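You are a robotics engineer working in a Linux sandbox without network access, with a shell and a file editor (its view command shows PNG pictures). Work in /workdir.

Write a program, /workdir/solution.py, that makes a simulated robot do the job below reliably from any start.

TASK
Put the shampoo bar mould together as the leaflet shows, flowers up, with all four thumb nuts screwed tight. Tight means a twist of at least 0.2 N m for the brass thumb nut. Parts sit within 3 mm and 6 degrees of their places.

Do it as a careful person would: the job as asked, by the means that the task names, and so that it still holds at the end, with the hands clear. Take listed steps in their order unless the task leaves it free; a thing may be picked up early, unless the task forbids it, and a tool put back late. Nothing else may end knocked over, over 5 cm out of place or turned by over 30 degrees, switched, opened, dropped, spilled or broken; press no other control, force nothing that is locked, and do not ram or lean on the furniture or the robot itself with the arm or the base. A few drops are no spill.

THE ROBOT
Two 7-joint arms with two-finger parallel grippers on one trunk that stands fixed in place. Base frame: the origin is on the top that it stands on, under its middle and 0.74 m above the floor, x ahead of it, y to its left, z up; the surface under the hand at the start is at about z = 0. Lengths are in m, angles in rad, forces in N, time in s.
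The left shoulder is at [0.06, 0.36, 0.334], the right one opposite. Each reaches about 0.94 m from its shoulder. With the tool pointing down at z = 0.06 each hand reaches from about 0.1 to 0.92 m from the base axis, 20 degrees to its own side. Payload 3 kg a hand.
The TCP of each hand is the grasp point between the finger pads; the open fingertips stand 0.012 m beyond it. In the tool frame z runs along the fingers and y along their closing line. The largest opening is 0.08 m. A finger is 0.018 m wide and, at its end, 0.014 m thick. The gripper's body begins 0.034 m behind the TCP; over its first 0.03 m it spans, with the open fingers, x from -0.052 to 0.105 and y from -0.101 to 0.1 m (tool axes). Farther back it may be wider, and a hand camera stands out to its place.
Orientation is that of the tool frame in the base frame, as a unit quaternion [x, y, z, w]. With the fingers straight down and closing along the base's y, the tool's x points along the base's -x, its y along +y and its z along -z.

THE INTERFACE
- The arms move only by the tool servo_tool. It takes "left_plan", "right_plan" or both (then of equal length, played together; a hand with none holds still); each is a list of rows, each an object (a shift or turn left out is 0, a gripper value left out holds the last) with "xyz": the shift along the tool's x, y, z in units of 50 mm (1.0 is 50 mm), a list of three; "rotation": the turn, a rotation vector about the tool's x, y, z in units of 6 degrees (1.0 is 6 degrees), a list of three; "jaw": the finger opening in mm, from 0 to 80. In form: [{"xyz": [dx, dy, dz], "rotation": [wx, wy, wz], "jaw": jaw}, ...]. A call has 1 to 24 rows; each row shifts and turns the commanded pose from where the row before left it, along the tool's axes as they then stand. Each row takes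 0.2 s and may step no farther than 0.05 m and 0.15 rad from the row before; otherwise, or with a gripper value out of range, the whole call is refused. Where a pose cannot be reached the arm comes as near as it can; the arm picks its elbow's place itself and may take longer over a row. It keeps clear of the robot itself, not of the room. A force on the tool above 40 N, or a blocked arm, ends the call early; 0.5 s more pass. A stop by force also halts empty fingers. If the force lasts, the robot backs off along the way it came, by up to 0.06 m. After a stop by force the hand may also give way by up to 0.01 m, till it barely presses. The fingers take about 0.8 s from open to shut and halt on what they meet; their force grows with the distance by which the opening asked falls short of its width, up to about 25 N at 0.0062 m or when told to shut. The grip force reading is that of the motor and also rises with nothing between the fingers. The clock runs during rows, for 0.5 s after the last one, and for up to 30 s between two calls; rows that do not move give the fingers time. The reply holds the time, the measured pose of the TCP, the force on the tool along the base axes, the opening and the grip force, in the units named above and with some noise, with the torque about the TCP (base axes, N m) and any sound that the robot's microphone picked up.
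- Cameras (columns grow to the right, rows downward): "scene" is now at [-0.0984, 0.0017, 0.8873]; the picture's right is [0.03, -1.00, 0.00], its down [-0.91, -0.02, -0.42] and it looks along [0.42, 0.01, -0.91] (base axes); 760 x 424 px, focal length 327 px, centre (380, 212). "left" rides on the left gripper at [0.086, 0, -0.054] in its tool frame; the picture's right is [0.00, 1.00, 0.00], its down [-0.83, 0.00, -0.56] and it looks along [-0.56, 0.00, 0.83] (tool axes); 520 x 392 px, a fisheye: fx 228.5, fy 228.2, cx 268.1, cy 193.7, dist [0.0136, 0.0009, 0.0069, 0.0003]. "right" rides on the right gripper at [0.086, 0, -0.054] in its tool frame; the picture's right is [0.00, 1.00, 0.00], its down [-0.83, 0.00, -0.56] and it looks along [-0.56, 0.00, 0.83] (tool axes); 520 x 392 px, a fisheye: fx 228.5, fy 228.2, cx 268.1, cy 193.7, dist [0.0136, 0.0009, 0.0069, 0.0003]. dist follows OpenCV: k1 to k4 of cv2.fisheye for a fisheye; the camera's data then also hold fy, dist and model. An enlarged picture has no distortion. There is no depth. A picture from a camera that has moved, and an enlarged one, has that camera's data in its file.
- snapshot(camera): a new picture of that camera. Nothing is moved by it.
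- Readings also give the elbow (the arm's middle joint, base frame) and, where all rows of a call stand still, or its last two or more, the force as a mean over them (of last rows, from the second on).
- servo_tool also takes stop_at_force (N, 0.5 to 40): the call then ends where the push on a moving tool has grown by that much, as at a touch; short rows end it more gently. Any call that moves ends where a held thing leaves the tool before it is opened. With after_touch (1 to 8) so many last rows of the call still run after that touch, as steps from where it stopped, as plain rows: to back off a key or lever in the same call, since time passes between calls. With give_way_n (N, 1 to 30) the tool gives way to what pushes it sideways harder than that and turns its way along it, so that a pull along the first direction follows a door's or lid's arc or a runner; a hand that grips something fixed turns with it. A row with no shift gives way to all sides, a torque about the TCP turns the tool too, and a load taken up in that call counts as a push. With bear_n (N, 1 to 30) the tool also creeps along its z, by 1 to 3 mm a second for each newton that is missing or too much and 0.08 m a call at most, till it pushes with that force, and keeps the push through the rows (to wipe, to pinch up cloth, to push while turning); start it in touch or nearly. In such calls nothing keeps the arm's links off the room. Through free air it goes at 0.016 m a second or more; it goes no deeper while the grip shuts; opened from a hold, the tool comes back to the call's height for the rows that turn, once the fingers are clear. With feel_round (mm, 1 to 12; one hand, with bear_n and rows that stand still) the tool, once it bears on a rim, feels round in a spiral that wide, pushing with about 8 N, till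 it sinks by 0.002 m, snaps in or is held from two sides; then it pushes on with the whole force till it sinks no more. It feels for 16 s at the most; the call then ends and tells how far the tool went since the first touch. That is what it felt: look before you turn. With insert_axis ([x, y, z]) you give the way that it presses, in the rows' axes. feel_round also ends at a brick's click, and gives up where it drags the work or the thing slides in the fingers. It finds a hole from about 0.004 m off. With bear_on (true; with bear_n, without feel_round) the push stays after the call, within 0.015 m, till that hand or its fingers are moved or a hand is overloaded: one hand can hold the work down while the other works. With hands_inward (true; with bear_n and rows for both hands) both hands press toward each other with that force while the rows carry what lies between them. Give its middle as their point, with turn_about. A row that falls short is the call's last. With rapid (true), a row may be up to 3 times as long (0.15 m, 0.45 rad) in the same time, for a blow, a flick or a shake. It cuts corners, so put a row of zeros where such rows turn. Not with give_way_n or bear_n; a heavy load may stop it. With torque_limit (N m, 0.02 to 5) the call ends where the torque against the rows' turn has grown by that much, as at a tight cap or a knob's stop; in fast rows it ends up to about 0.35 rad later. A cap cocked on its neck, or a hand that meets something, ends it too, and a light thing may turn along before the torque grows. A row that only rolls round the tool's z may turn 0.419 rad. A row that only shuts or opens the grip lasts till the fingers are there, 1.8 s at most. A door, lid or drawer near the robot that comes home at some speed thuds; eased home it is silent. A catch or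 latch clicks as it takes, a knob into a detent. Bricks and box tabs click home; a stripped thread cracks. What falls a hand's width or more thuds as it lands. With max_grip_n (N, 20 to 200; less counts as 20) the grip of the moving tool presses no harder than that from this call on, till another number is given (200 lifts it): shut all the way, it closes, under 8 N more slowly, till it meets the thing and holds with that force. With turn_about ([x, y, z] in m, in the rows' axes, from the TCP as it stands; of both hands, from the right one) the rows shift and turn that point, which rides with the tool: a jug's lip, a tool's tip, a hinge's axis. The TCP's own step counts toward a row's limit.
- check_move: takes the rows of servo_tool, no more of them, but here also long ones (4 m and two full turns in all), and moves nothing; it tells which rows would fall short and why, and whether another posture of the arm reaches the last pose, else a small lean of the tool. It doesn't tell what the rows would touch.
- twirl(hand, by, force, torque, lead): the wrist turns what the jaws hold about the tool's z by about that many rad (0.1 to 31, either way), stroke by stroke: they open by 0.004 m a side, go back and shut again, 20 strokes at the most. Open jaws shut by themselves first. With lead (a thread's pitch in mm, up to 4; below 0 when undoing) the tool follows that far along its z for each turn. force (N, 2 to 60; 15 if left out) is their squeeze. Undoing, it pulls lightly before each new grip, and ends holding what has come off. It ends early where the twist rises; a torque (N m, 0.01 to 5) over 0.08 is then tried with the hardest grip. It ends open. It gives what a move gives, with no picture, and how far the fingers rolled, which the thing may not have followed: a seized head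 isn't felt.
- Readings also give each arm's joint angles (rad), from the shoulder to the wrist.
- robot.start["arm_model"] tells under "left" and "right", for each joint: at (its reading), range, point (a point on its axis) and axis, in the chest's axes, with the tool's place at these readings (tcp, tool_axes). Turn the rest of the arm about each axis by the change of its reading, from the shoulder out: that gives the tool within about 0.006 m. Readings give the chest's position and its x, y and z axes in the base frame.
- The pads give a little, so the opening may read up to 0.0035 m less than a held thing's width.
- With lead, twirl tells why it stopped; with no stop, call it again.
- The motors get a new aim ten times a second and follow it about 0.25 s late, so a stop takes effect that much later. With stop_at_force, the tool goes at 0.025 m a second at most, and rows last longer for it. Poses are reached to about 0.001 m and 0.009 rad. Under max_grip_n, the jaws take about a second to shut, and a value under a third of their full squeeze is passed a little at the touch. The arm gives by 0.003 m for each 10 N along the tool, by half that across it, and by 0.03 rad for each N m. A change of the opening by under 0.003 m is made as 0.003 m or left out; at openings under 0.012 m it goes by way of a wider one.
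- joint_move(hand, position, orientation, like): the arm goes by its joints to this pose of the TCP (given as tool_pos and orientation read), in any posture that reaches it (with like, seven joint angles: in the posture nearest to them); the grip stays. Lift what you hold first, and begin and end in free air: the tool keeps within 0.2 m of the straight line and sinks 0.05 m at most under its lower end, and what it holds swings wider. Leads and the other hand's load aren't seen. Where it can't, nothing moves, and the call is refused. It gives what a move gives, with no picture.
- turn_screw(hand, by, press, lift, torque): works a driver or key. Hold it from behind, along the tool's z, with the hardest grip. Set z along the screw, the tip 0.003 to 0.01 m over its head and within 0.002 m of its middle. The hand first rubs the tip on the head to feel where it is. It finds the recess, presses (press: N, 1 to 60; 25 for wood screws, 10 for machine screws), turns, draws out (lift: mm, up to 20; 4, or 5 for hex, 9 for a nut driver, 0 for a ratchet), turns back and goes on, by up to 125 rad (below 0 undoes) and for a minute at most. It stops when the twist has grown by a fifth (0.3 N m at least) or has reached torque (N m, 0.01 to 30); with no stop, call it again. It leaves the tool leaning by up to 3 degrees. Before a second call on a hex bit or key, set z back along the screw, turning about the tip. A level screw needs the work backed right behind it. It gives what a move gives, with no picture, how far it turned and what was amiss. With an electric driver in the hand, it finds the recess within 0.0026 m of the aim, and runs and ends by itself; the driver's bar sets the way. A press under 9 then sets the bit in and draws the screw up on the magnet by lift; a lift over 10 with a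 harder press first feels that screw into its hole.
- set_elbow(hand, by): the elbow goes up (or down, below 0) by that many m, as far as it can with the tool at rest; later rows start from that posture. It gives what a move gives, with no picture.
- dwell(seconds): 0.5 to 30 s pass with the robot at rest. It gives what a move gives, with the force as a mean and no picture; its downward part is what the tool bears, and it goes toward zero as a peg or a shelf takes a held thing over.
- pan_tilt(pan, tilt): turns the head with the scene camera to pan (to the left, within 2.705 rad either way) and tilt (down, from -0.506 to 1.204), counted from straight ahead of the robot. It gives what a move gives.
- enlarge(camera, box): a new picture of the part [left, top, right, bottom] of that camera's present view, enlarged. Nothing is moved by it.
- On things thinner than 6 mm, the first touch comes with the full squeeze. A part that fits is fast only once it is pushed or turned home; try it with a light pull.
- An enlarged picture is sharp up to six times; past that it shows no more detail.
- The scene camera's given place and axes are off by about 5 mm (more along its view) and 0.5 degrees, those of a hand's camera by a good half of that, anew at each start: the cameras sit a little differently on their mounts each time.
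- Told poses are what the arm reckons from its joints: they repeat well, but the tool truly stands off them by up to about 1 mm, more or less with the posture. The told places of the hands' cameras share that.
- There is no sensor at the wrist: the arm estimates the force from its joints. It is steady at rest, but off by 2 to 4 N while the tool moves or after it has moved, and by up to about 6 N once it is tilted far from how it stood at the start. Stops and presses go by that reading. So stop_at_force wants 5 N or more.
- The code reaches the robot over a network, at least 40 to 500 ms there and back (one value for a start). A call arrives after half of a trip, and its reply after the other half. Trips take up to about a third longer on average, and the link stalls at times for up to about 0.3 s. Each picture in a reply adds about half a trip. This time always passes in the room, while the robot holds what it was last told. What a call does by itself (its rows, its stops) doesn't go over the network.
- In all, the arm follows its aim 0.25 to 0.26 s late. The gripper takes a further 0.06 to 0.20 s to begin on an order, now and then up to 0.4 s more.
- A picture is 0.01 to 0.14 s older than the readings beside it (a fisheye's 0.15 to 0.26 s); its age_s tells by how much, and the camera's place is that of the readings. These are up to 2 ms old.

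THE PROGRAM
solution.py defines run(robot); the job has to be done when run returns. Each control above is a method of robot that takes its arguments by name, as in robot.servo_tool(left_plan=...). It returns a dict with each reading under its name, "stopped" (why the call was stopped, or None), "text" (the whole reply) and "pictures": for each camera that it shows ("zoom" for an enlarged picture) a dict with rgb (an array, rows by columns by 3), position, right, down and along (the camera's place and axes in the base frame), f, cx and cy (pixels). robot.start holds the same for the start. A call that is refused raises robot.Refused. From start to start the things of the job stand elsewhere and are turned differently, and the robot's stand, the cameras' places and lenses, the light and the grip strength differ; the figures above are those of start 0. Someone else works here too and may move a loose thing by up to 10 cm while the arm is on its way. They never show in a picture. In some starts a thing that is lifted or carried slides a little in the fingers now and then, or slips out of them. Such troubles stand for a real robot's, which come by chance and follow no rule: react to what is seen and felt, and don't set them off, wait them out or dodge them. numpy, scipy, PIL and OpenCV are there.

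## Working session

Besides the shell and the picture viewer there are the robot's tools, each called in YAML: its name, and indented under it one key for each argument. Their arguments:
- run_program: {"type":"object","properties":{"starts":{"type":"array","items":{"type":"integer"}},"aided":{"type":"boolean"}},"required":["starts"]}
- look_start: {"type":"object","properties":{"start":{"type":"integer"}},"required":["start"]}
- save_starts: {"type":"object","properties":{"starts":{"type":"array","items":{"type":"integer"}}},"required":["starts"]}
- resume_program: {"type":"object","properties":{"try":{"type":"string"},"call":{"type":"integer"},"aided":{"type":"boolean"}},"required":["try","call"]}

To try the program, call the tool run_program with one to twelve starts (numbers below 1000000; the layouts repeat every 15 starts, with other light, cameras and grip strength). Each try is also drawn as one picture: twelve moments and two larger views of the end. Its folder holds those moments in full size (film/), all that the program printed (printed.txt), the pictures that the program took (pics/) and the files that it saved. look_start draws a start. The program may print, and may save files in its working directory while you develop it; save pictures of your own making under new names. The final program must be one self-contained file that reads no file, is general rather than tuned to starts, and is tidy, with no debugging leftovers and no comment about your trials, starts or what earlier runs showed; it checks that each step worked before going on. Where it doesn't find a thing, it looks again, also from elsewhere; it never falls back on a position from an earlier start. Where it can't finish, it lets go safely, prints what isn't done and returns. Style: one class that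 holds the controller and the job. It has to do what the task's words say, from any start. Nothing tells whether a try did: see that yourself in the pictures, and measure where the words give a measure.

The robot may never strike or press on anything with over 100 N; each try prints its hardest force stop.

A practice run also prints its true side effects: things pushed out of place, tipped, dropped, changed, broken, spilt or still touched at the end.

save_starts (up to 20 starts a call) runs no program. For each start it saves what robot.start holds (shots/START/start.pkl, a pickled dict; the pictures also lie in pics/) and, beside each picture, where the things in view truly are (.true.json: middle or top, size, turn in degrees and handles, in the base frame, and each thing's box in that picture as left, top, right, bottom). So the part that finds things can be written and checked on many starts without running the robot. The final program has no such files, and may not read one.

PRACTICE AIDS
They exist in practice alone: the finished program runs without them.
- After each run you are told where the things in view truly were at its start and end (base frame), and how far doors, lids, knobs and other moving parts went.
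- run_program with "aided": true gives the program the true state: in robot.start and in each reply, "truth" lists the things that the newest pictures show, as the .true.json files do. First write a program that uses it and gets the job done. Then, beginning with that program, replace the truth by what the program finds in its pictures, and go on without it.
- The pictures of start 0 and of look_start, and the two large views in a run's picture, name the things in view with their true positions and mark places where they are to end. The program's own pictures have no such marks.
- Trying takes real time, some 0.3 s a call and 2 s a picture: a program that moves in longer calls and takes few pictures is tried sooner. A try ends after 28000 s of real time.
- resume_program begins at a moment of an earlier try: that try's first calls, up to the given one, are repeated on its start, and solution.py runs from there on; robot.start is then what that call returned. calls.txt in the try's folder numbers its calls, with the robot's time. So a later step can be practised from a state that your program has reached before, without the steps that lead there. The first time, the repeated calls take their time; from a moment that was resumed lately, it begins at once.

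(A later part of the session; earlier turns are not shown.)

View /workdir/tmp/m.png

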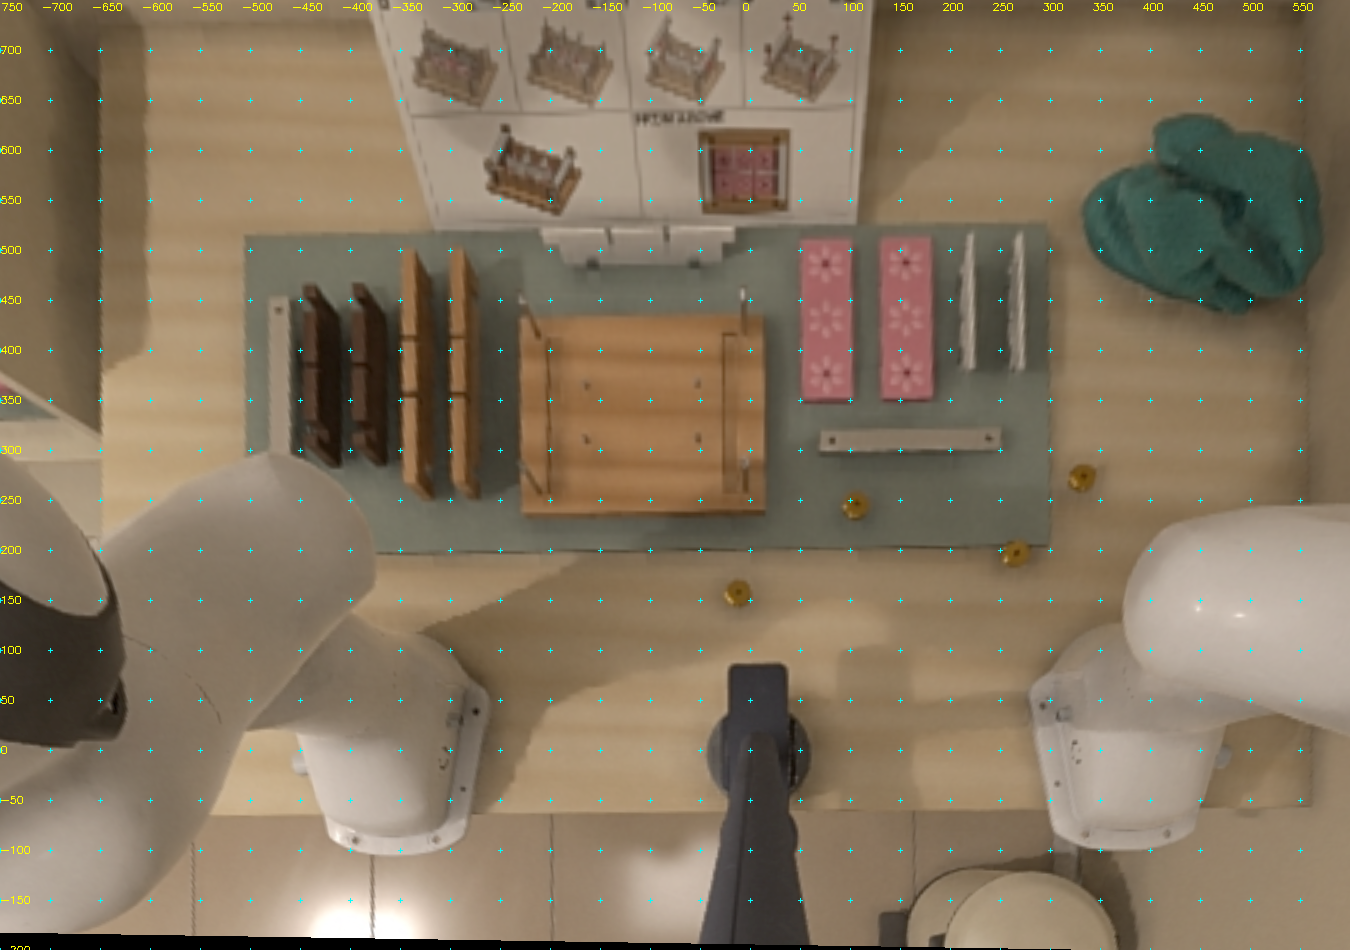

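```bash
cd /workdir && ls && wc -l src/* *.py && cat src/a_geometry.py src/b_shapes.py
```

```text
dev.py
kin.py
lib0.py
mont.py
pics
rect.py
runs
shots
solution.py
src
start0
t1.py
t2.py
t3.py
t4.py
tmp
  121 src/a_geometry.py
  140 src/b_shapes.py
  210 src/c_edges.py
   19 dev.py
   29 kin.py
   57 lib0.py
   10 mont.py
   30 rect.py
  127 solution.py
   25 t1.py
   20 t2.py
   46 t3.py
    6 t4.py
  840 total
"""Put the shampoo bar mould together as its leaflet shows.

Parts are found by their colour and outline, measured by fitting their known shapes to the
edges in the pictures, carried to their seats on the base and checked there.
"""
import itertools
from types import SimpleNamespace as Record

import cv2
import numpy as np
from scipy.spatial.transform import Rotation

MM = 0.001
DEG = np.pi / 180
UP = np.array([0.0, 0.0, 1.0])


# ---------------------------------------------------------------- poses and boxes

def frame(xyz=(0, 0, 0), yaw=0.0, pitch=0.0, roll=0.0):
    """A pose as a 4 x 4 matrix."""
    pose = np.eye(4)
    pose[:3, :3] = Rotation.from_euler("ZYX", [yaw, pitch, roll]).as_matrix()
    pose[:3, 3] = xyz
    return pose


def inverse(pose):
    return np.linalg.inv(pose)


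def apply(pose, points):
    return np.asarray(points, float) @ pose[:3, :3].T + pose[:3, 3]


def shifted(pose, by):
    moved = pose.copy()
    moved[:3, 3] += by
    return moved


def nudged(pose, twist, axes, about):
    """The pose shifted by twist[:3] and turned by twist[3:] about a point, in the given axes."""
    turn = Rotation.from_rotvec(axes @ twist[3:]).as_matrix()
    moved = np.eye(4)
    moved[:3, :3] = turn @ pose[:3, :3]
    moved[:3, 3] = about + turn @ (pose[:3, 3] - about) + axes @ twist[:3]
    return moved


def turn_between(first, second):
    """The rotation vector from one pose to another, in the axes that both are given in."""
    return Rotation.from_matrix(second[:3, :3] @ first[:3, :3].T).as_rotvec()


def unit(vectors):
    return vectors / (np.linalg.norm(vectors, axis=-1, keepdims=True) + 1e-12)


def wrap(angle, period=2 * np.pi):
    return (angle + period / 2) % period - period / 2


def heading(pose):
    return np.arctan2(pose[1, 0], pose[0, 0])


def blocks(limits):
    """Boxes from rows of (x0, x1, y0, y1, z0, z1) in mm. A box is centre, half size and axes."""
    limits = np.sort(np.array(limits, float).reshape(-1, 3, 2), axis=2) * MM
    axes = np.tile(np.eye(3).ravel(), (len(limits), 1))
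    return np.hstack([limits.mean(2), (limits[..., 1] - limits[..., 0]) / 2, axes])


def placed(boxes, pose, grow=0.0):
    axes = pose[:3, :3] @ boxes[:, 6:].reshape(-1, 3, 3)
    return np.hstack([apply(pose, boxes[:, :3]), boxes[:, 3:6] + grow, axes.reshape(-1, 9)])


def joined(groups):
    return np.vstack([np.zeros((0, 15))] + list(groups))


def corners(boxes):
    signs = np.array(list(itertools.product((-1, 1), repeat=3)))
    offsets = np.einsum("bij,bkj->bki", boxes[:, 6:].reshape(-1, 3, 3), signs * boxes[:, None, 3:6])
    return boxes[:, None, :3] + offsets


def gap(first, second, far=0.03):
    """The least distance between two sets of boxes, below 0 where they overlap, at most far."""
    extent = [np.einsum("bij,bj->bi", np.abs(b[:, 6:].reshape(-1, 3, 3)), b[:, 3:6])
              for b in (first, second)]
    apart = np.abs(first[:, None, :3] - second[None, :, :3]) - extent[0][:, None] - extent[1][None]
    rows, columns = np.nonzero(apart.max(2) < far)
    if not len(rows):
        return far
    first, second = first[rows], second[columns]
    a, b = (boxes[:, 6:].reshape(-1, 3, 3).transpose(0, 2, 1) for boxes in (first, second))
    across = np.cross(a[:, :, None], b[:, None]).reshape(-1, 9, 3)
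    across = np.where(np.linalg.norm(across, axis=2, keepdims=True) > 1e-4, unit(across), a[:, :1])
    axes = np.concatenate([a, b, across], axis=1)
    distance = np.abs(np.einsum("pki,pi->pk", axes, first[:, :3] - second[:, :3]))
    for sides, boxes in ((a, first), (b, second)):
        distance -= np.einsum("pkj,pj->pk", np.abs(axes @ sides.transpose(0, 2, 1)), boxes[:, 3:6])
    return min(far, distance.max(1).min())


def hidden(points, eye, boxes):
    """Which points a box hides from the eye."""
    covered = np.zeros(len(points), bool)
    rays = points - eye
    for box in boxes:
        axes = box[6:].reshape(3, 3)
        start, step = (eye - box[:3]) @ axes, rays @ axes + 1e-12
        near, far = (-box[3:6] - start) / step, (box[3:6] - start) / step
        enter, leave = np.minimum(near, far).max(1), np.maximum(near, far).min(1)
        covered |= (enter < leave) & (enter < 1) & (leave > 0)
    return covered


# ---------------------------------------------------------------- the kit, in mm
# A part's frame lies in the middle of its underside, x along its length and z up.
# An edge sample is a row of point, direction, the normals of its two faces, the ways across
# these faces, and the radius of a round side whose outline it stands for.

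SPACING = 2.0
BOARD = 18.0
ROD_TOP = 90.0
RODS = [(x, y) for x in (-100.3, 100.3) for y in (-76.1, 76.1)]
PINS = [(x, y) for x in (-54.0, 54.0) for y in (-27.0, 27.0)]


def samples(points, along, normals, ways, radius=0.0):
    columns = [np.asarray(points) * MM, along, *normals, *(np.asarray(way) * MM for way in ways)]
    rows = np.hstack([np.broadcast_to(column, (len(points), 3)) for column in columns])
    return np.hstack([rows, np.full((len(rows), 1), radius * MM)])


def line(start, end, normals, ways, radius=0.0):
    start, end = np.array(start, float), np.array(end, float)
    length = np.linalg.norm(end - start)
    count = int(length / SPACING) if length > 2.5 else 0
    points = start + np.outer((np.arange(count) + 0.5) / max(count, 1), end - start)
    return samples(points, unit(end - start), normals, ways, radius)


def rim(centre, radius, side, width, depth, face=1):
    """The rim of a disc (side 1) or a hole (side -1) on the top (face 1) or underside (face -1)."""
    angles = np.linspace(0, 2 * np.pi, max(16, int(2 * np.pi * radius / SPACING)), endpoint=False)
    out = np.stack([np.cos(angles), np.sin(angles), 0 * angles], 1)
    return samples(np.array(centre) + radius * out, np.cross(UP, out), (face * UP, side * out),
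                   (-side * width * out, -face * depth * UP))


def post(x, y, radius, low, high):
    none = (np.zeros(3), np.zeros(3))
    return np.vstack([line((x, y, low), (x, y, high), none, none, side * radius)
                      for side in (-1, 1)])


def prism(outline, thickness):
    """The edges of a board whose face has this outline of (x, z), running anticlockwise."""
    outline = np.insert(np.array(outline, float), 1, 0.0, axis=1)
    ahead, behind = np.roll(outline, -1, 0) - outline, np.roll(outline, 1, 0) - outline
    outward = unit(np.cross([0, 1, 0], ahead))
    half = np.array([0, thickness / 2, 0])
    edges = []
    for index, corner in enumerate(outline):
        for side in (-1, 1):
            edges.append(line(corner + side * half, corner + ahead[index] + side * half,
                              (side * unit(half), outward[index]),
                              (-min(12, np.ptp(outline[:, 2])) * outward[index], -2 * side * half)))
        edges.append(line(corner - half, corner + half, (outward[index], outward[index - 1]),
                          (ahead[index], behind[index])))
    return np.vstack(edges)


def shape(size, edges, limits):
    size = np.array(size) * MM
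    return Record(size=size, middle=size * UP / 2, edges=np.vstack(edges), boxes=blocks(limits))


def panel(length, thickness, height, upper=(), lower=(), ears=(0, 0), bevel=1.5):
    """A wall or divider with notches (middle, width, depth) and ears (length, height)."""
    def notched(notches, level, way):
        points = []
        for middle, width, depth in sorted(notches, reverse=way < 0):
            first, last = middle - way * width / 2, middle + way * width / 2
            points += [(first - way * bevel, level), (first, level + way * bevel),
                       (first, level + way * depth), (last, level + way * depth),
                       (last, level + way * bevel), (last + way * bevel, level)]
        return points

    end, body, shoulder = length / 2, length / 2 - ears[0], height - ears[1]
    side = [(body, 0), (body, shoulder), (end, shoulder)] if ears[0] else [(end, 0)]
    outline = (notched(lower, 0, 1) + side + [(end, height)] + notched(upper, height, -1)
               + [(-end, height)] + [(-x, z) for x, z in side[::-1]])
    cuts = sorted({-end, -body, body, end} | {middle + way * width / 2 for way in (-1, 1)
                                              for middle, width, _ in (*upper, *lower)})
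    limits = []
    for first, last in zip(cuts, cuts[1:]):
        cut = [sum(depth for middle, width, depth in notches
                   if abs(first + last - 2 * middle) < width) for notches in (lower, upper)]
        low = shoulder if abs(first + last) > 2 * body else cut[0]
        limits.append((first, last, -thickness / 2, thickness / 2, low, height - cut[1]))
    return shape((length, thickness, height), [prism(outline, thickness)], limits)


def slab(length, width, height):
    outline = [(-length / 2, 0), (length / 2, 0), (length / 2, height), (-length / 2, height)]
    return prism(outline, width), (-length / 2, length / 2, -width / 2, width / 2, 0, height)


def drilled(length, width, height, hole_at, radius):
    edges, limits = slab(length, width, height)
    holes = [rim((x, 0, z), radius, -1, 6, 50, face) for x in (-hole_at, hole_at)
             for z, face in ((0, -1), (height, 1))]
    return shape((length, width, height), [edges] + holes, [limits])


def mould_base():
    edges, limits = slab(236, 190, BOARD)
    rods = [post(x, y, 3, BOARD + 6, ROD_TOP - 3) for x, y in RODS]
    posts = [(x - 2, x + 2, y - 2, y + 2, BOARD, top)
             for places, top in ((RODS, ROD_TOP), (PINS, BOARD + 9)) for x, y in places]
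    return shape((236, 190, BOARD), [edges] + rods, [limits] + posts)


def thumb_nut():
    rims = [rim((0, 0, z), radius, side, 8, 50, face) for radius, side in ((11.4, 1), (3.3, -1))
            for z, face in ((0, -1), (14, 1))]
    return shape((26, 26, 14), rims, [(-10.5, 10.5, -4, 4, 0, 14), (-4, 4, -10.5, 10.5, 0, 14),
                                      (-8, 8, -8, 8, 0, 14)])


SHAPES = {
    "base": mould_base(),
    "flower plate": drilled(156, 48, 9.6, 54, 3.5),
    "short wall": panel(152, 12, 51, upper=[(-58.2, 13.2, 23.3), (0, 5, 16), (58.2, 13.2, 23.3)]),
    "long wall": panel(220, 12, 46.3, upper=[(-27, 5, 15.6), (27, 5, 15.6)],
                       lower=[(-85.15, 13.2, 23.3), (85.15, 13.2, 23.3)]),
    "long divider": panel(182, 4, 45.8, upper=[(-27, 5, 18.5), (27, 5, 18.5)], ears=(12.7, 15.1)),
    "short divider": panel(128, 4, 35, lower=[(0, 5, 17.5)], ears=(12.8, 14.4)),
    "clamp bar": drilled(176, 20, 12, 76.1, 3.8),
    "thumb nut": thumb_nut(),
}


def gripper_boxes(opening):
    """The two fingers and the rest of the hand, in the tool frame."""
    inner = opening / 2 / MM
    fingers = [(-wide, wide, side * inner, side * (inner + thick), low, high) for side in (-1, 1)
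               for wide, thick, low, high in ((9, 14, -6, 12), (10.5, 20, -18, -6),
                                              (10.5, 27, -34, -18))]
    body = [(-33, 33, -101, 101, -110, -35), (-52, 33, -60, 60, -130, -35),
            (62, 106, -24, 24, -85, -35), (30, 90, -12, 12, -115, -60),
            (-48, 48, -48, 48, -290, -110)]
    return blocks(fingers), blocks(body)
```

```bash
cd /workdir && cat src/c_edges.py dev.py lib0.py kin.py
```

```text
# ---------------------------------------------------------------- measuring with edges

COLOUR_AXES = np.array([[0.45, 0.9, 0.55], [0.75, -0.9, 0.55], [0.35, 0.0, -1.1]], np.float32)
STEP = 0.5


def make_view(picture):
    """A picture with its camera, prepared for finding edges."""
    pose = np.eye(4)
    axes = np.array([picture["right"], picture["down"], picture["along"]]).T
    pose[:3, :3] = Rotation.from_matrix(axes).as_matrix()
    pose[:3, 3] = picture["position"]
    rgb = np.asarray(picture["rgb"], np.float32)
    smooth = cv2.GaussianBlur(rgb, (0, 0), 0.8)
    mixed = smooth @ COLOUR_AXES
    lit = cv2.blur(smooth.max(2), (9, 9)) > 8
    grain = np.median(np.linalg.norm(np.diff(mixed, axis=1), axis=2)[lit[:, 1:]])
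    return Record(pose=pose, rgb=smooth, mixed=mixed, grain=max(grain, 0.5),
                  usable=cv2.erode(lit.astype(np.uint8), np.ones((9, 9)), borderValue=0) > 0,
                  focal=np.array([picture["f"], picture.get("fy", picture["f"])]),
                  centre=np.array([picture["cx"], picture["cy"]]) - 0.5,
                  dist=picture.get("dist"), screens=joined([]), tool=None)


def project(view, points):
    """Pixel coordinates of points in the base frame; far outside for those behind the camera."""
    local = (points - view.pose[:3, 3]) @ view.pose[:3, :3]
    if view.dist is None:
        scale = 1 / np.maximum(local[..., 2], 1e-4)
    else:
        radius = np.hypot(local[..., 0], local[..., 1]) + 1e-9
        angle = np.arctan2(radius, local[..., 2])
        scale = angle * np.polyval([*view.dist[::-1], 1], angle ** 2) / radius
    return local[..., :2] * scale[..., None] * view.focal + view.centre


def in_sight(view, pixels):
    size = np.array(view.usable.shape[::-1]) - 1
    column, row = np.moveaxis(np.clip(pixels, 0, size).round().astype(int), -1, 0)
    return view.usable[row, column]


def read(image, pixels):
    """The image's values at an array of pixel coordinates with at least one row."""
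    pixels = pixels.astype(np.float32)
    return cv2.remap(image, pixels[..., 0], pixels[..., 1], cv2.INTER_LINEAR,
                     borderMode=cv2.BORDER_REPLICATE)


def visible_edges(view, members, screens):
    """Where the view should show clean edges of the members, a list of (shape, pose)."""
    eye = view.pose[:3, 3]
    found = []
    for index, (form, pose) in enumerate(members):
        vectors = form.edges[:, :18].reshape(-1, 6, 3) @ pose[:3, :3].T
        radius = form.edges[:, 18:]
        points = vectors[:, 0] + pose[:3, 3]
        points += radius * unit(np.cross(vectors[:, 1], eye - points))
        facing = np.einsum("nfi,ni->nf", vectors[:, 2:4], eye - points) > 0
        pixels = project(view, points)
        keep = (facing.any(1) | (radius[:, 0] != 0)) & in_sight(view, pixels)
        points, vectors, facing, pixels = points[keep], vectors[keep], facing[keep], pixels[keep]
        slope = np.stack([project(view, points + 1e-5 * axis) - pixels for axis in np.eye(3)], 2)
        along = np.einsum("nui,ni->nu", slope, vectors[:, 1]) / 1e-5
        normal = unit(along[:, ::-1] * [1, -1])
        pull = np.einsum("nu,nui->ni", normal, slope) / 1e-5
        widths = np.abs(np.einsum("nfi,ni->nf", vectors[:, 4:6], pull))
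        blurred = (facing & (widths > 0.5) & (widths < 2.5)).any(1)
        others = [placed(other.boxes, at, 0.8 * MM)
                  for number, (other, at) in enumerate(members) if number != index]
        cover = joined([placed(form.boxes, pose, -0.25 * MM), screens, view.screens] + others)
        keep = ~blurred & ~hidden(points, eye, cover)
        weight = np.minimum(1, np.linalg.norm(along, axis=1) * SPACING * MM / 3)
        found.append(np.column_stack([points, pixels, normal, pull, weight,
                                      np.full(len(points), index), ~facing.all(1)])[keep])
    found = np.vstack(found)
    return Record(points=found[:, :3], pixels=found[:, 3:5], normal=found[:, 5:7],
                  pull=found[:, 7:10], weight=found[:, 10], member=found[:, 11],
                  outline=found[:, 12] > 0)


def contrast(view, edges, reach):
    """How much of an edge the picture shows at each step across each sample, in units of grain."""
    offsets = np.arange(-reach - STEP, reach + 1.5 * STEP, STEP)
    if not len(edges.pixels):
        return np.zeros((0, len(offsets) - 2))
    track = edges.pixels[:, None] + offsets[:, None] * edges.normal[:, None]
    along = 1.5 * edges.normal[:, None, ::-1] * [1, -1]
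    before, middle, after = (read(view.mixed, track + side * along) for side in (-1, 0, 1))
    mean = (before + middle + after) / 3
    across = np.linalg.norm(mean[:, 2:] - mean[:, :-2], axis=2) / (2 * STEP)
    lengthwise = np.linalg.norm(after - before, axis=2)[:, 1:-1] / 3
    return np.maximum(across - 0.7 * lengthwise, 0) / view.grain * in_sight(view, track[:, 1:-1])


def certainty(strength):
    return strength ** 2 / (strength ** 2 + 3.0 ** 2)


def nearest_edges(view, edges, reach):
    """For each sample, the offset of the likeliest edge in pixels and how sure that edge is."""
    profile = contrast(view, edges, reach)
    offsets = np.arange(-reach, reach + STEP / 2, STEP)[1:-1]
    before, middle, after = profile[:, :-2], profile[:, 1:-1], profile[:, 2:]
    peaks = np.where((middle > before) & (middle >= after), middle, 0)
    best = (np.sqrt(peaks) * np.exp(-(offsets / reach) ** 2)).argmax(1)
    before, middle, after, peak = (values[np.arange(len(best)), best]
                                   for values in (before, middle, after, peaks))
    fine = np.clip((after - before) / (2 * (2 * middle - before - after) + 1e-9), -0.5, 0.5)
    return offsets[best] + STEP * fine, certainty(peak)


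def leverage(edges, axes, about):
    """Pixels that each sample moves across its edge for each component of a twist."""
    return np.hstack([edges.pull @ axes, np.cross(edges.points - about, edges.pull) @ axes])


def best_twist(profile, rates, weight, spread):
    """The twist within the spread that lays the samples on the most edges, by random search."""
    generator = np.random.default_rng(0)
    rows, middle = np.arange(len(profile)), profile.shape[1] // 2
    padded = np.pad(certainty(profile), ((0, 0), (1, 1))).astype(np.float32)
    seeds, width = np.zeros((1, 6)), 1.0
    for blur in (5.0, 3.0, 2.0, 1.0):
        table = cv2.GaussianBlur(padded, (0, 1), blur)
        tries = seeds[generator.integers(len(seeds), size=1200)]
        tries = np.vstack([seeds, tries + generator.normal(size=tries.shape) * spread * width])
        columns = np.clip((tries @ rates.T / STEP).round().astype(int) + middle + 1,
                          0, padded.shape[1] - 1)
        score = table[rows, columns] @ weight * (1 - 0.006 * ((tries / spread) ** 2).sum(1))
        seeds, width = tries[np.argsort(-score)[:12]], width * 0.35
    return seeds[0]


def fit(views, members, pose, spread, screens=(), axes=np.eye(3), rough=True):
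    """Fit the pose of a rigid group of members, each a (shape, pose in the group), to the views.

    The spread says how far the pose may be off, along and about the axes.
    """
    spread, screens = np.array(spread, float), joined(screens)
    middle = apply(members[0][1], members[0][0].middle)
    drift = np.zeros(6)

    def edges_in(view):
        return visible_edges(view, [(form, pose @ at) for form, at in members], screens)

    for scale in (1.0, 0.4) if rough else ():
        seen = [edges_in(view) for view in views]
        rates = np.vstack([leverage(edges, axes, apply(pose, middle)) for edges in seen])
        if len(rates) < 8:
            break
        reach = int(np.clip(2.5 * scale * np.linalg.norm(rates * spread, axis=1).mean(), 4, 70))
        profile = np.vstack([contrast(view, edges, reach) for view, edges in zip(views, seen)])
        weight = np.concatenate([edges.weight for edges in seen])
        thin = slice(None, None, len(rates) // 500 + 1)
        twist = best_twist(profile[thin], rates[thin], weight[thin], spread * scale)
        pose, drift = nudged(pose, twist, axes, apply(pose, middle)), drift + twist
    for reach in (4, 3, 2.5, 2.5):
        seen = [edges_in(view) for view in views]
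        rates = np.vstack([leverage(edges, axes, apply(pose, middle)) for edges in seen])
        offset, sure = np.hstack([nearest_edges(view, edges, reach)
                                  for view, edges in zip(views, seen)])
        weight = np.concatenate([edges.weight for edges in seen])
        twist, knowledge = robust_step(rates, offset, weight * sure, reach / 4, drift, spread)
        pose, drift = nudged(pose, twist, axes, apply(pose, middle)), drift + twist
    agree = sure * (np.abs(offset - rates @ twist) < 1.2)
    share = weight[:, None] * rates ** 2
    return Record(pose=pose, amount=weight.sum(), support=agree @ weight / (weight.sum() + 1e-9),
                  by_axis=agree @ share / (share.sum(0) + 1e-9),
                  error=np.sqrt(np.diag(np.linalg.inv(knowledge))))


def robust_step(rates, offset, weight, tolerance, drift, spread):
    """The step that best explains the offsets, with outliers damped and the spread as a prior."""
    step = np.zeros(len(spread))
    for _ in range(5):
        trust = weight / (1 + ((offset - rates @ step) / tolerance) ** 2)
        knowledge = rates.T @ (rates * trust[:, None]) + np.diag(spread ** -2.0)
        step = np.linalg.solve(knowledge, rates.T @ (trust * offset) - drift / spread ** 2)
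    return step, knowledge


def fit_mount(views, members, pose, screens):
    """The correction of a hand camera's told pose that makes its views of one thing agree."""
    spread = np.array([4 * MM] * 3 + [0.5 * DEG] * 3
                      + [20 * MM, 20 * MM, 0.05 * MM, 0.05 * DEG, 0.05 * DEG, 5 * DEG])
    loose = [5 * MM, 5 * MM, 3 * MM, 0.3 * DEG, 0.3 * DEG, 1.5 * DEG]
    fits = [fit([view], members, pose, loose, screens) for view in views]
    seen = [visible_edges(view, [(form, found.pose @ at) for form, at in members], joined(screens))
            for view, found in zip(views, fits)]
    matches = [nearest_edges(view, edges, 2.5) for view, edges in zip(views, seen)]
    weight = np.concatenate([edges.weight * sure for edges, (_, sure) in zip(seen, matches)])
    mount, drift = np.eye(4), np.zeros(12)
    for tolerance in (20, 3, 1, 0.7):
        rates, misses = [], []
        for view, found, edges, (offset, _) in zip(views, fits, seen, matches):
            camera = Record(**{**vars(view), "pose": view.pose @ mount})
            now = Record(pull=edges.pull, points=apply(pose @ inverse(found.pose), edges.points))
            misses.append(offset + ((edges.pixels - project(camera, now.points)) * edges.normal).sum(1))
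            rates.append(np.hstack([-leverage(now, camera.pose[:3, :3], camera.pose[:3, 3]),
                                    leverage(now, np.eye(3), pose[:3, 3])]))
        rates, misses = np.vstack(rates), np.concatenate(misses)
        step, _ = robust_step(rates, misses, weight, tolerance, drift, spread)
        mount = mount @ nudged(np.eye(4), step[:6], np.eye(3), np.zeros(3))
        pose, drift = nudged(pose, step[6:], np.eye(3), pose[:3, 3]), drift + step
    agree = np.abs(misses - rates @ step) < 1.2
    return Record(mount=mount, pose=pose, agreement=agree @ weight / (weight.sum() + 1e-9),
                  support=min(found.support for found in fits))


import glob,pickle,json,os,time
import numpy as np
np.set_printoptions(precision=2,suppress=True,linewidth=200)
src=''.join(open(f).read() for f in sorted(glob.glob('/workdir/src/[a-x]_*.py')))
exec(compile(src,'main','exec'))
def draw(view,members,screens=(),scale=1,g=1.4,img=None):
    im=(255*(np.clip(view.rgb,0,255)/255.)**(1/g)).astype(np.uint8)[...,::-1] if img is None else img
    im=cv2.resize(im,None,fx=scale,fy=scale,interpolation=cv2.INTER_CUBIC) if img is None else im
    e=visible_edges(view,members,joined(screens)); off,sure=nearest_edges(view,e,2.5)
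    for p,o,s in zip(e.pixels,off,sure):
        c=(0,255,0) if (abs(o)<1.2 and s>0.4) else (255,0,255)
        cv2.circle(im,tuple(((p+.5)*scale-.5).round().astype(int).tolist()),0 if scale<2 else 1,c,-1)
    return im
def grid(ims,cols,name='/workdir/tmp/m.png'):
    H=max(i.shape[0] for i in ims);W=max(i.shape[1] for i in ims)
    M=np.zeros((H*((len(ims)+cols-1)//cols),W*cols,3),np.uint8)
    for k,i in enumerate(ims): M[k//cols*H:k//cols*H+i.shape[0],k%cols*W:k%cols*W+i.shape[1]]=i
    cv2.imwrite(name,M)
def six(T): return np.r_[T[:3,3]*1000,np.degrees(Rotation.from_matrix(T[:3,:3]).as_euler('ZYX'))]
import numpy as np, cv2, pickle, json
from scipy.spatial.transform import Rotation as Rot
def down(yaw):
    # yaw 0: closing along base y, tool x along -x
    return Rot.from_euler('z',yaw).as_matrix()@np.diag([-1.,1,-1])
class H:
    def __init__(s,robot):
        s.r=robot; s.last=robot.start; s.n=0
    def pose(s,h):
        return np.array(s.last[h+'_tool_pos']),Rot.from_quat(s.last[h+'_orientation']).as_matrix()
    def call(s,name,**k):
        r=getattr(s.r,name)(**k)
        if 'left_tool_pos' in r: s.last=r
        return r
    def rows(s,p0,R0,p1,R1,step=0.04,rs=0.13):
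        rv=Rot.from_matrix(R0.T@R1).as_rotvec()
        n=max(1,int(np.ceil(max(np.linalg.norm(p1-p0)/step,np.linalg.norm(rv)/rs))))
        out=[];R=R0
        for i in range(n):
            out.append({'xyz':(R.T@(p1-p0)/n/0.05).tolist(),'rotation':(rv/n/np.radians(6)).tolist()})
            R=R@Rot.from_rotvec(rv/n).as_matrix()
        return out
    def move(s,h,p,R=None,jaw=None,step=0.04,**k):
        p0,R0=s.pose(h)
        if R is None:R=R0
        rows=s.rows(p0,R0,np.array(p,float),R,step)
        if jaw is not None: rows[0]['jaw']=jaw
        for i in range(0,len(rows),24):
            r=s.call('servo_tool',**{h+'_plan':rows[i:i+24]},**k)
            if r['stopped']: print('stopped',r['stopped']);break
        return r
    def save(s,name,pic):
        pickle.dump(pic,open(name+'.pkl','wb'))
        cv2.imwrite(name+'.png',pic['rgb'][...,::-1])
    def cam(s,h):
        p,R=s.pose(h)
        C=np.array([[0,1,0],[-0.827,0,-0.5622],[-0.5622,0,0.827]]).T
        return p+R@np.array([0.086,0,-0.054]),R@C
    def fish(s,h,P):
        c,Rc=s.cam(h); q=(np.atleast_2d(P)-c)@Rc
        r=np.hypot(q[:,0],q[:,1]); th=np.arctan2(r,q[:,2])
        td=th*(1+0.0136*th**2+0.0009*th**4+0.0069*th**6+0.0003*th**8)
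        return np.c_[268.1+228.5*td*q[:,0]/r,193.7+228.2*td*q[:,1]/r]
    def zoom(s,h,P,half,name):
        u=s.fish(h,np.array(P,float)+1e-6)[0]
        b=[int(max(0,u[0]-half)),int(max(0,u[1]-half)),int(min(520,u[0]+half)),int(min(392,u[1]+half))]
        r=s.r.enlarge(camera=h,box=b); z=r['pictures']['zoom']; z['tool']=s.pose(h); z['box']=b; z['hand']=h; z['truth']=r.get('truth')
        s.save(name,z); return z
    def view(s,h,P,yaw,pitch,dist):
        # camera looks at P; pitch: extra tilt about tool y
        R=down(yaw)@Rot.from_euler('y',-pitch).as_matrix()
        c=np.array(P)-dist*(R@np.array([-0.5622,0,0.827]))
        p=c-R@np.array([0.086,0,-0.054])
        print('view',p)
        r=s.move(h,p,R)
        s.call('dwell',seconds=0.5)
        print(s.pose(h)[0]-p)
import numpy as np
from scipy.spatial.transform import Rotation as Rot
class Kin:
    def __init__(s,start,h):
        m=start['arm_model'][h]; c=np.array(start['chest position'])
        s.at=np.array(m['at']);s.rng=np.array(m['range']);s.pt=np.array(m['point'])+c;s.ax=np.array(m['axis']);s.ax/=np.linalg.norm(s.ax,axis=1)[:,None]
        s.tcp=np.array(m['tcp'])+c;s.R=np.array(m['tool_axes']).T;s.h=h
    def fk(s,q):
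        R=np.eye(3);t=np.zeros(3);P=[];A=[]
        for i in range(7):
            p=R@s.pt[i]+t;a=R@s.ax[i];P.append(p);A.append(a)
            D=Rot.from_rotvec(a*(q[i]-s.at[i])).as_matrix();R=D@R;t=D@(t-p)+p
        return R@s.tcp+t,R@s.R,np.array(P),np.array(A)
    def ik(s,p,R,q0,fix3=None):
        q=np.array(q0,float)
        for it in range(100):
            t,Rt,P,A=s.fk(q)
            e=np.r_[p-t,0.3*Rot.from_matrix(R@Rt.T).as_rotvec()]
            if np.linalg.norm(e)<1e-4: return q
            J=np.vstack([np.cross(A,t-P).T,0.3*A.T])
            if fix3 is not None: J[:,2]=0;q[2]=fix3
            for k in range(3):
                d=J.T@np.linalg.solve(J@J.T+1e-4*np.eye(6),e)
                b=((q<=s.rng[:,0])&(d<0))|((q>=s.rng[:,1])&(d>0))
                if not b.any():break
                J[:,b]=0
            d*=min(1,0.3/np.abs(d).max())
            q=np.clip(q+d,s.rng[:,0],s.rng[:,1])
        return None
```

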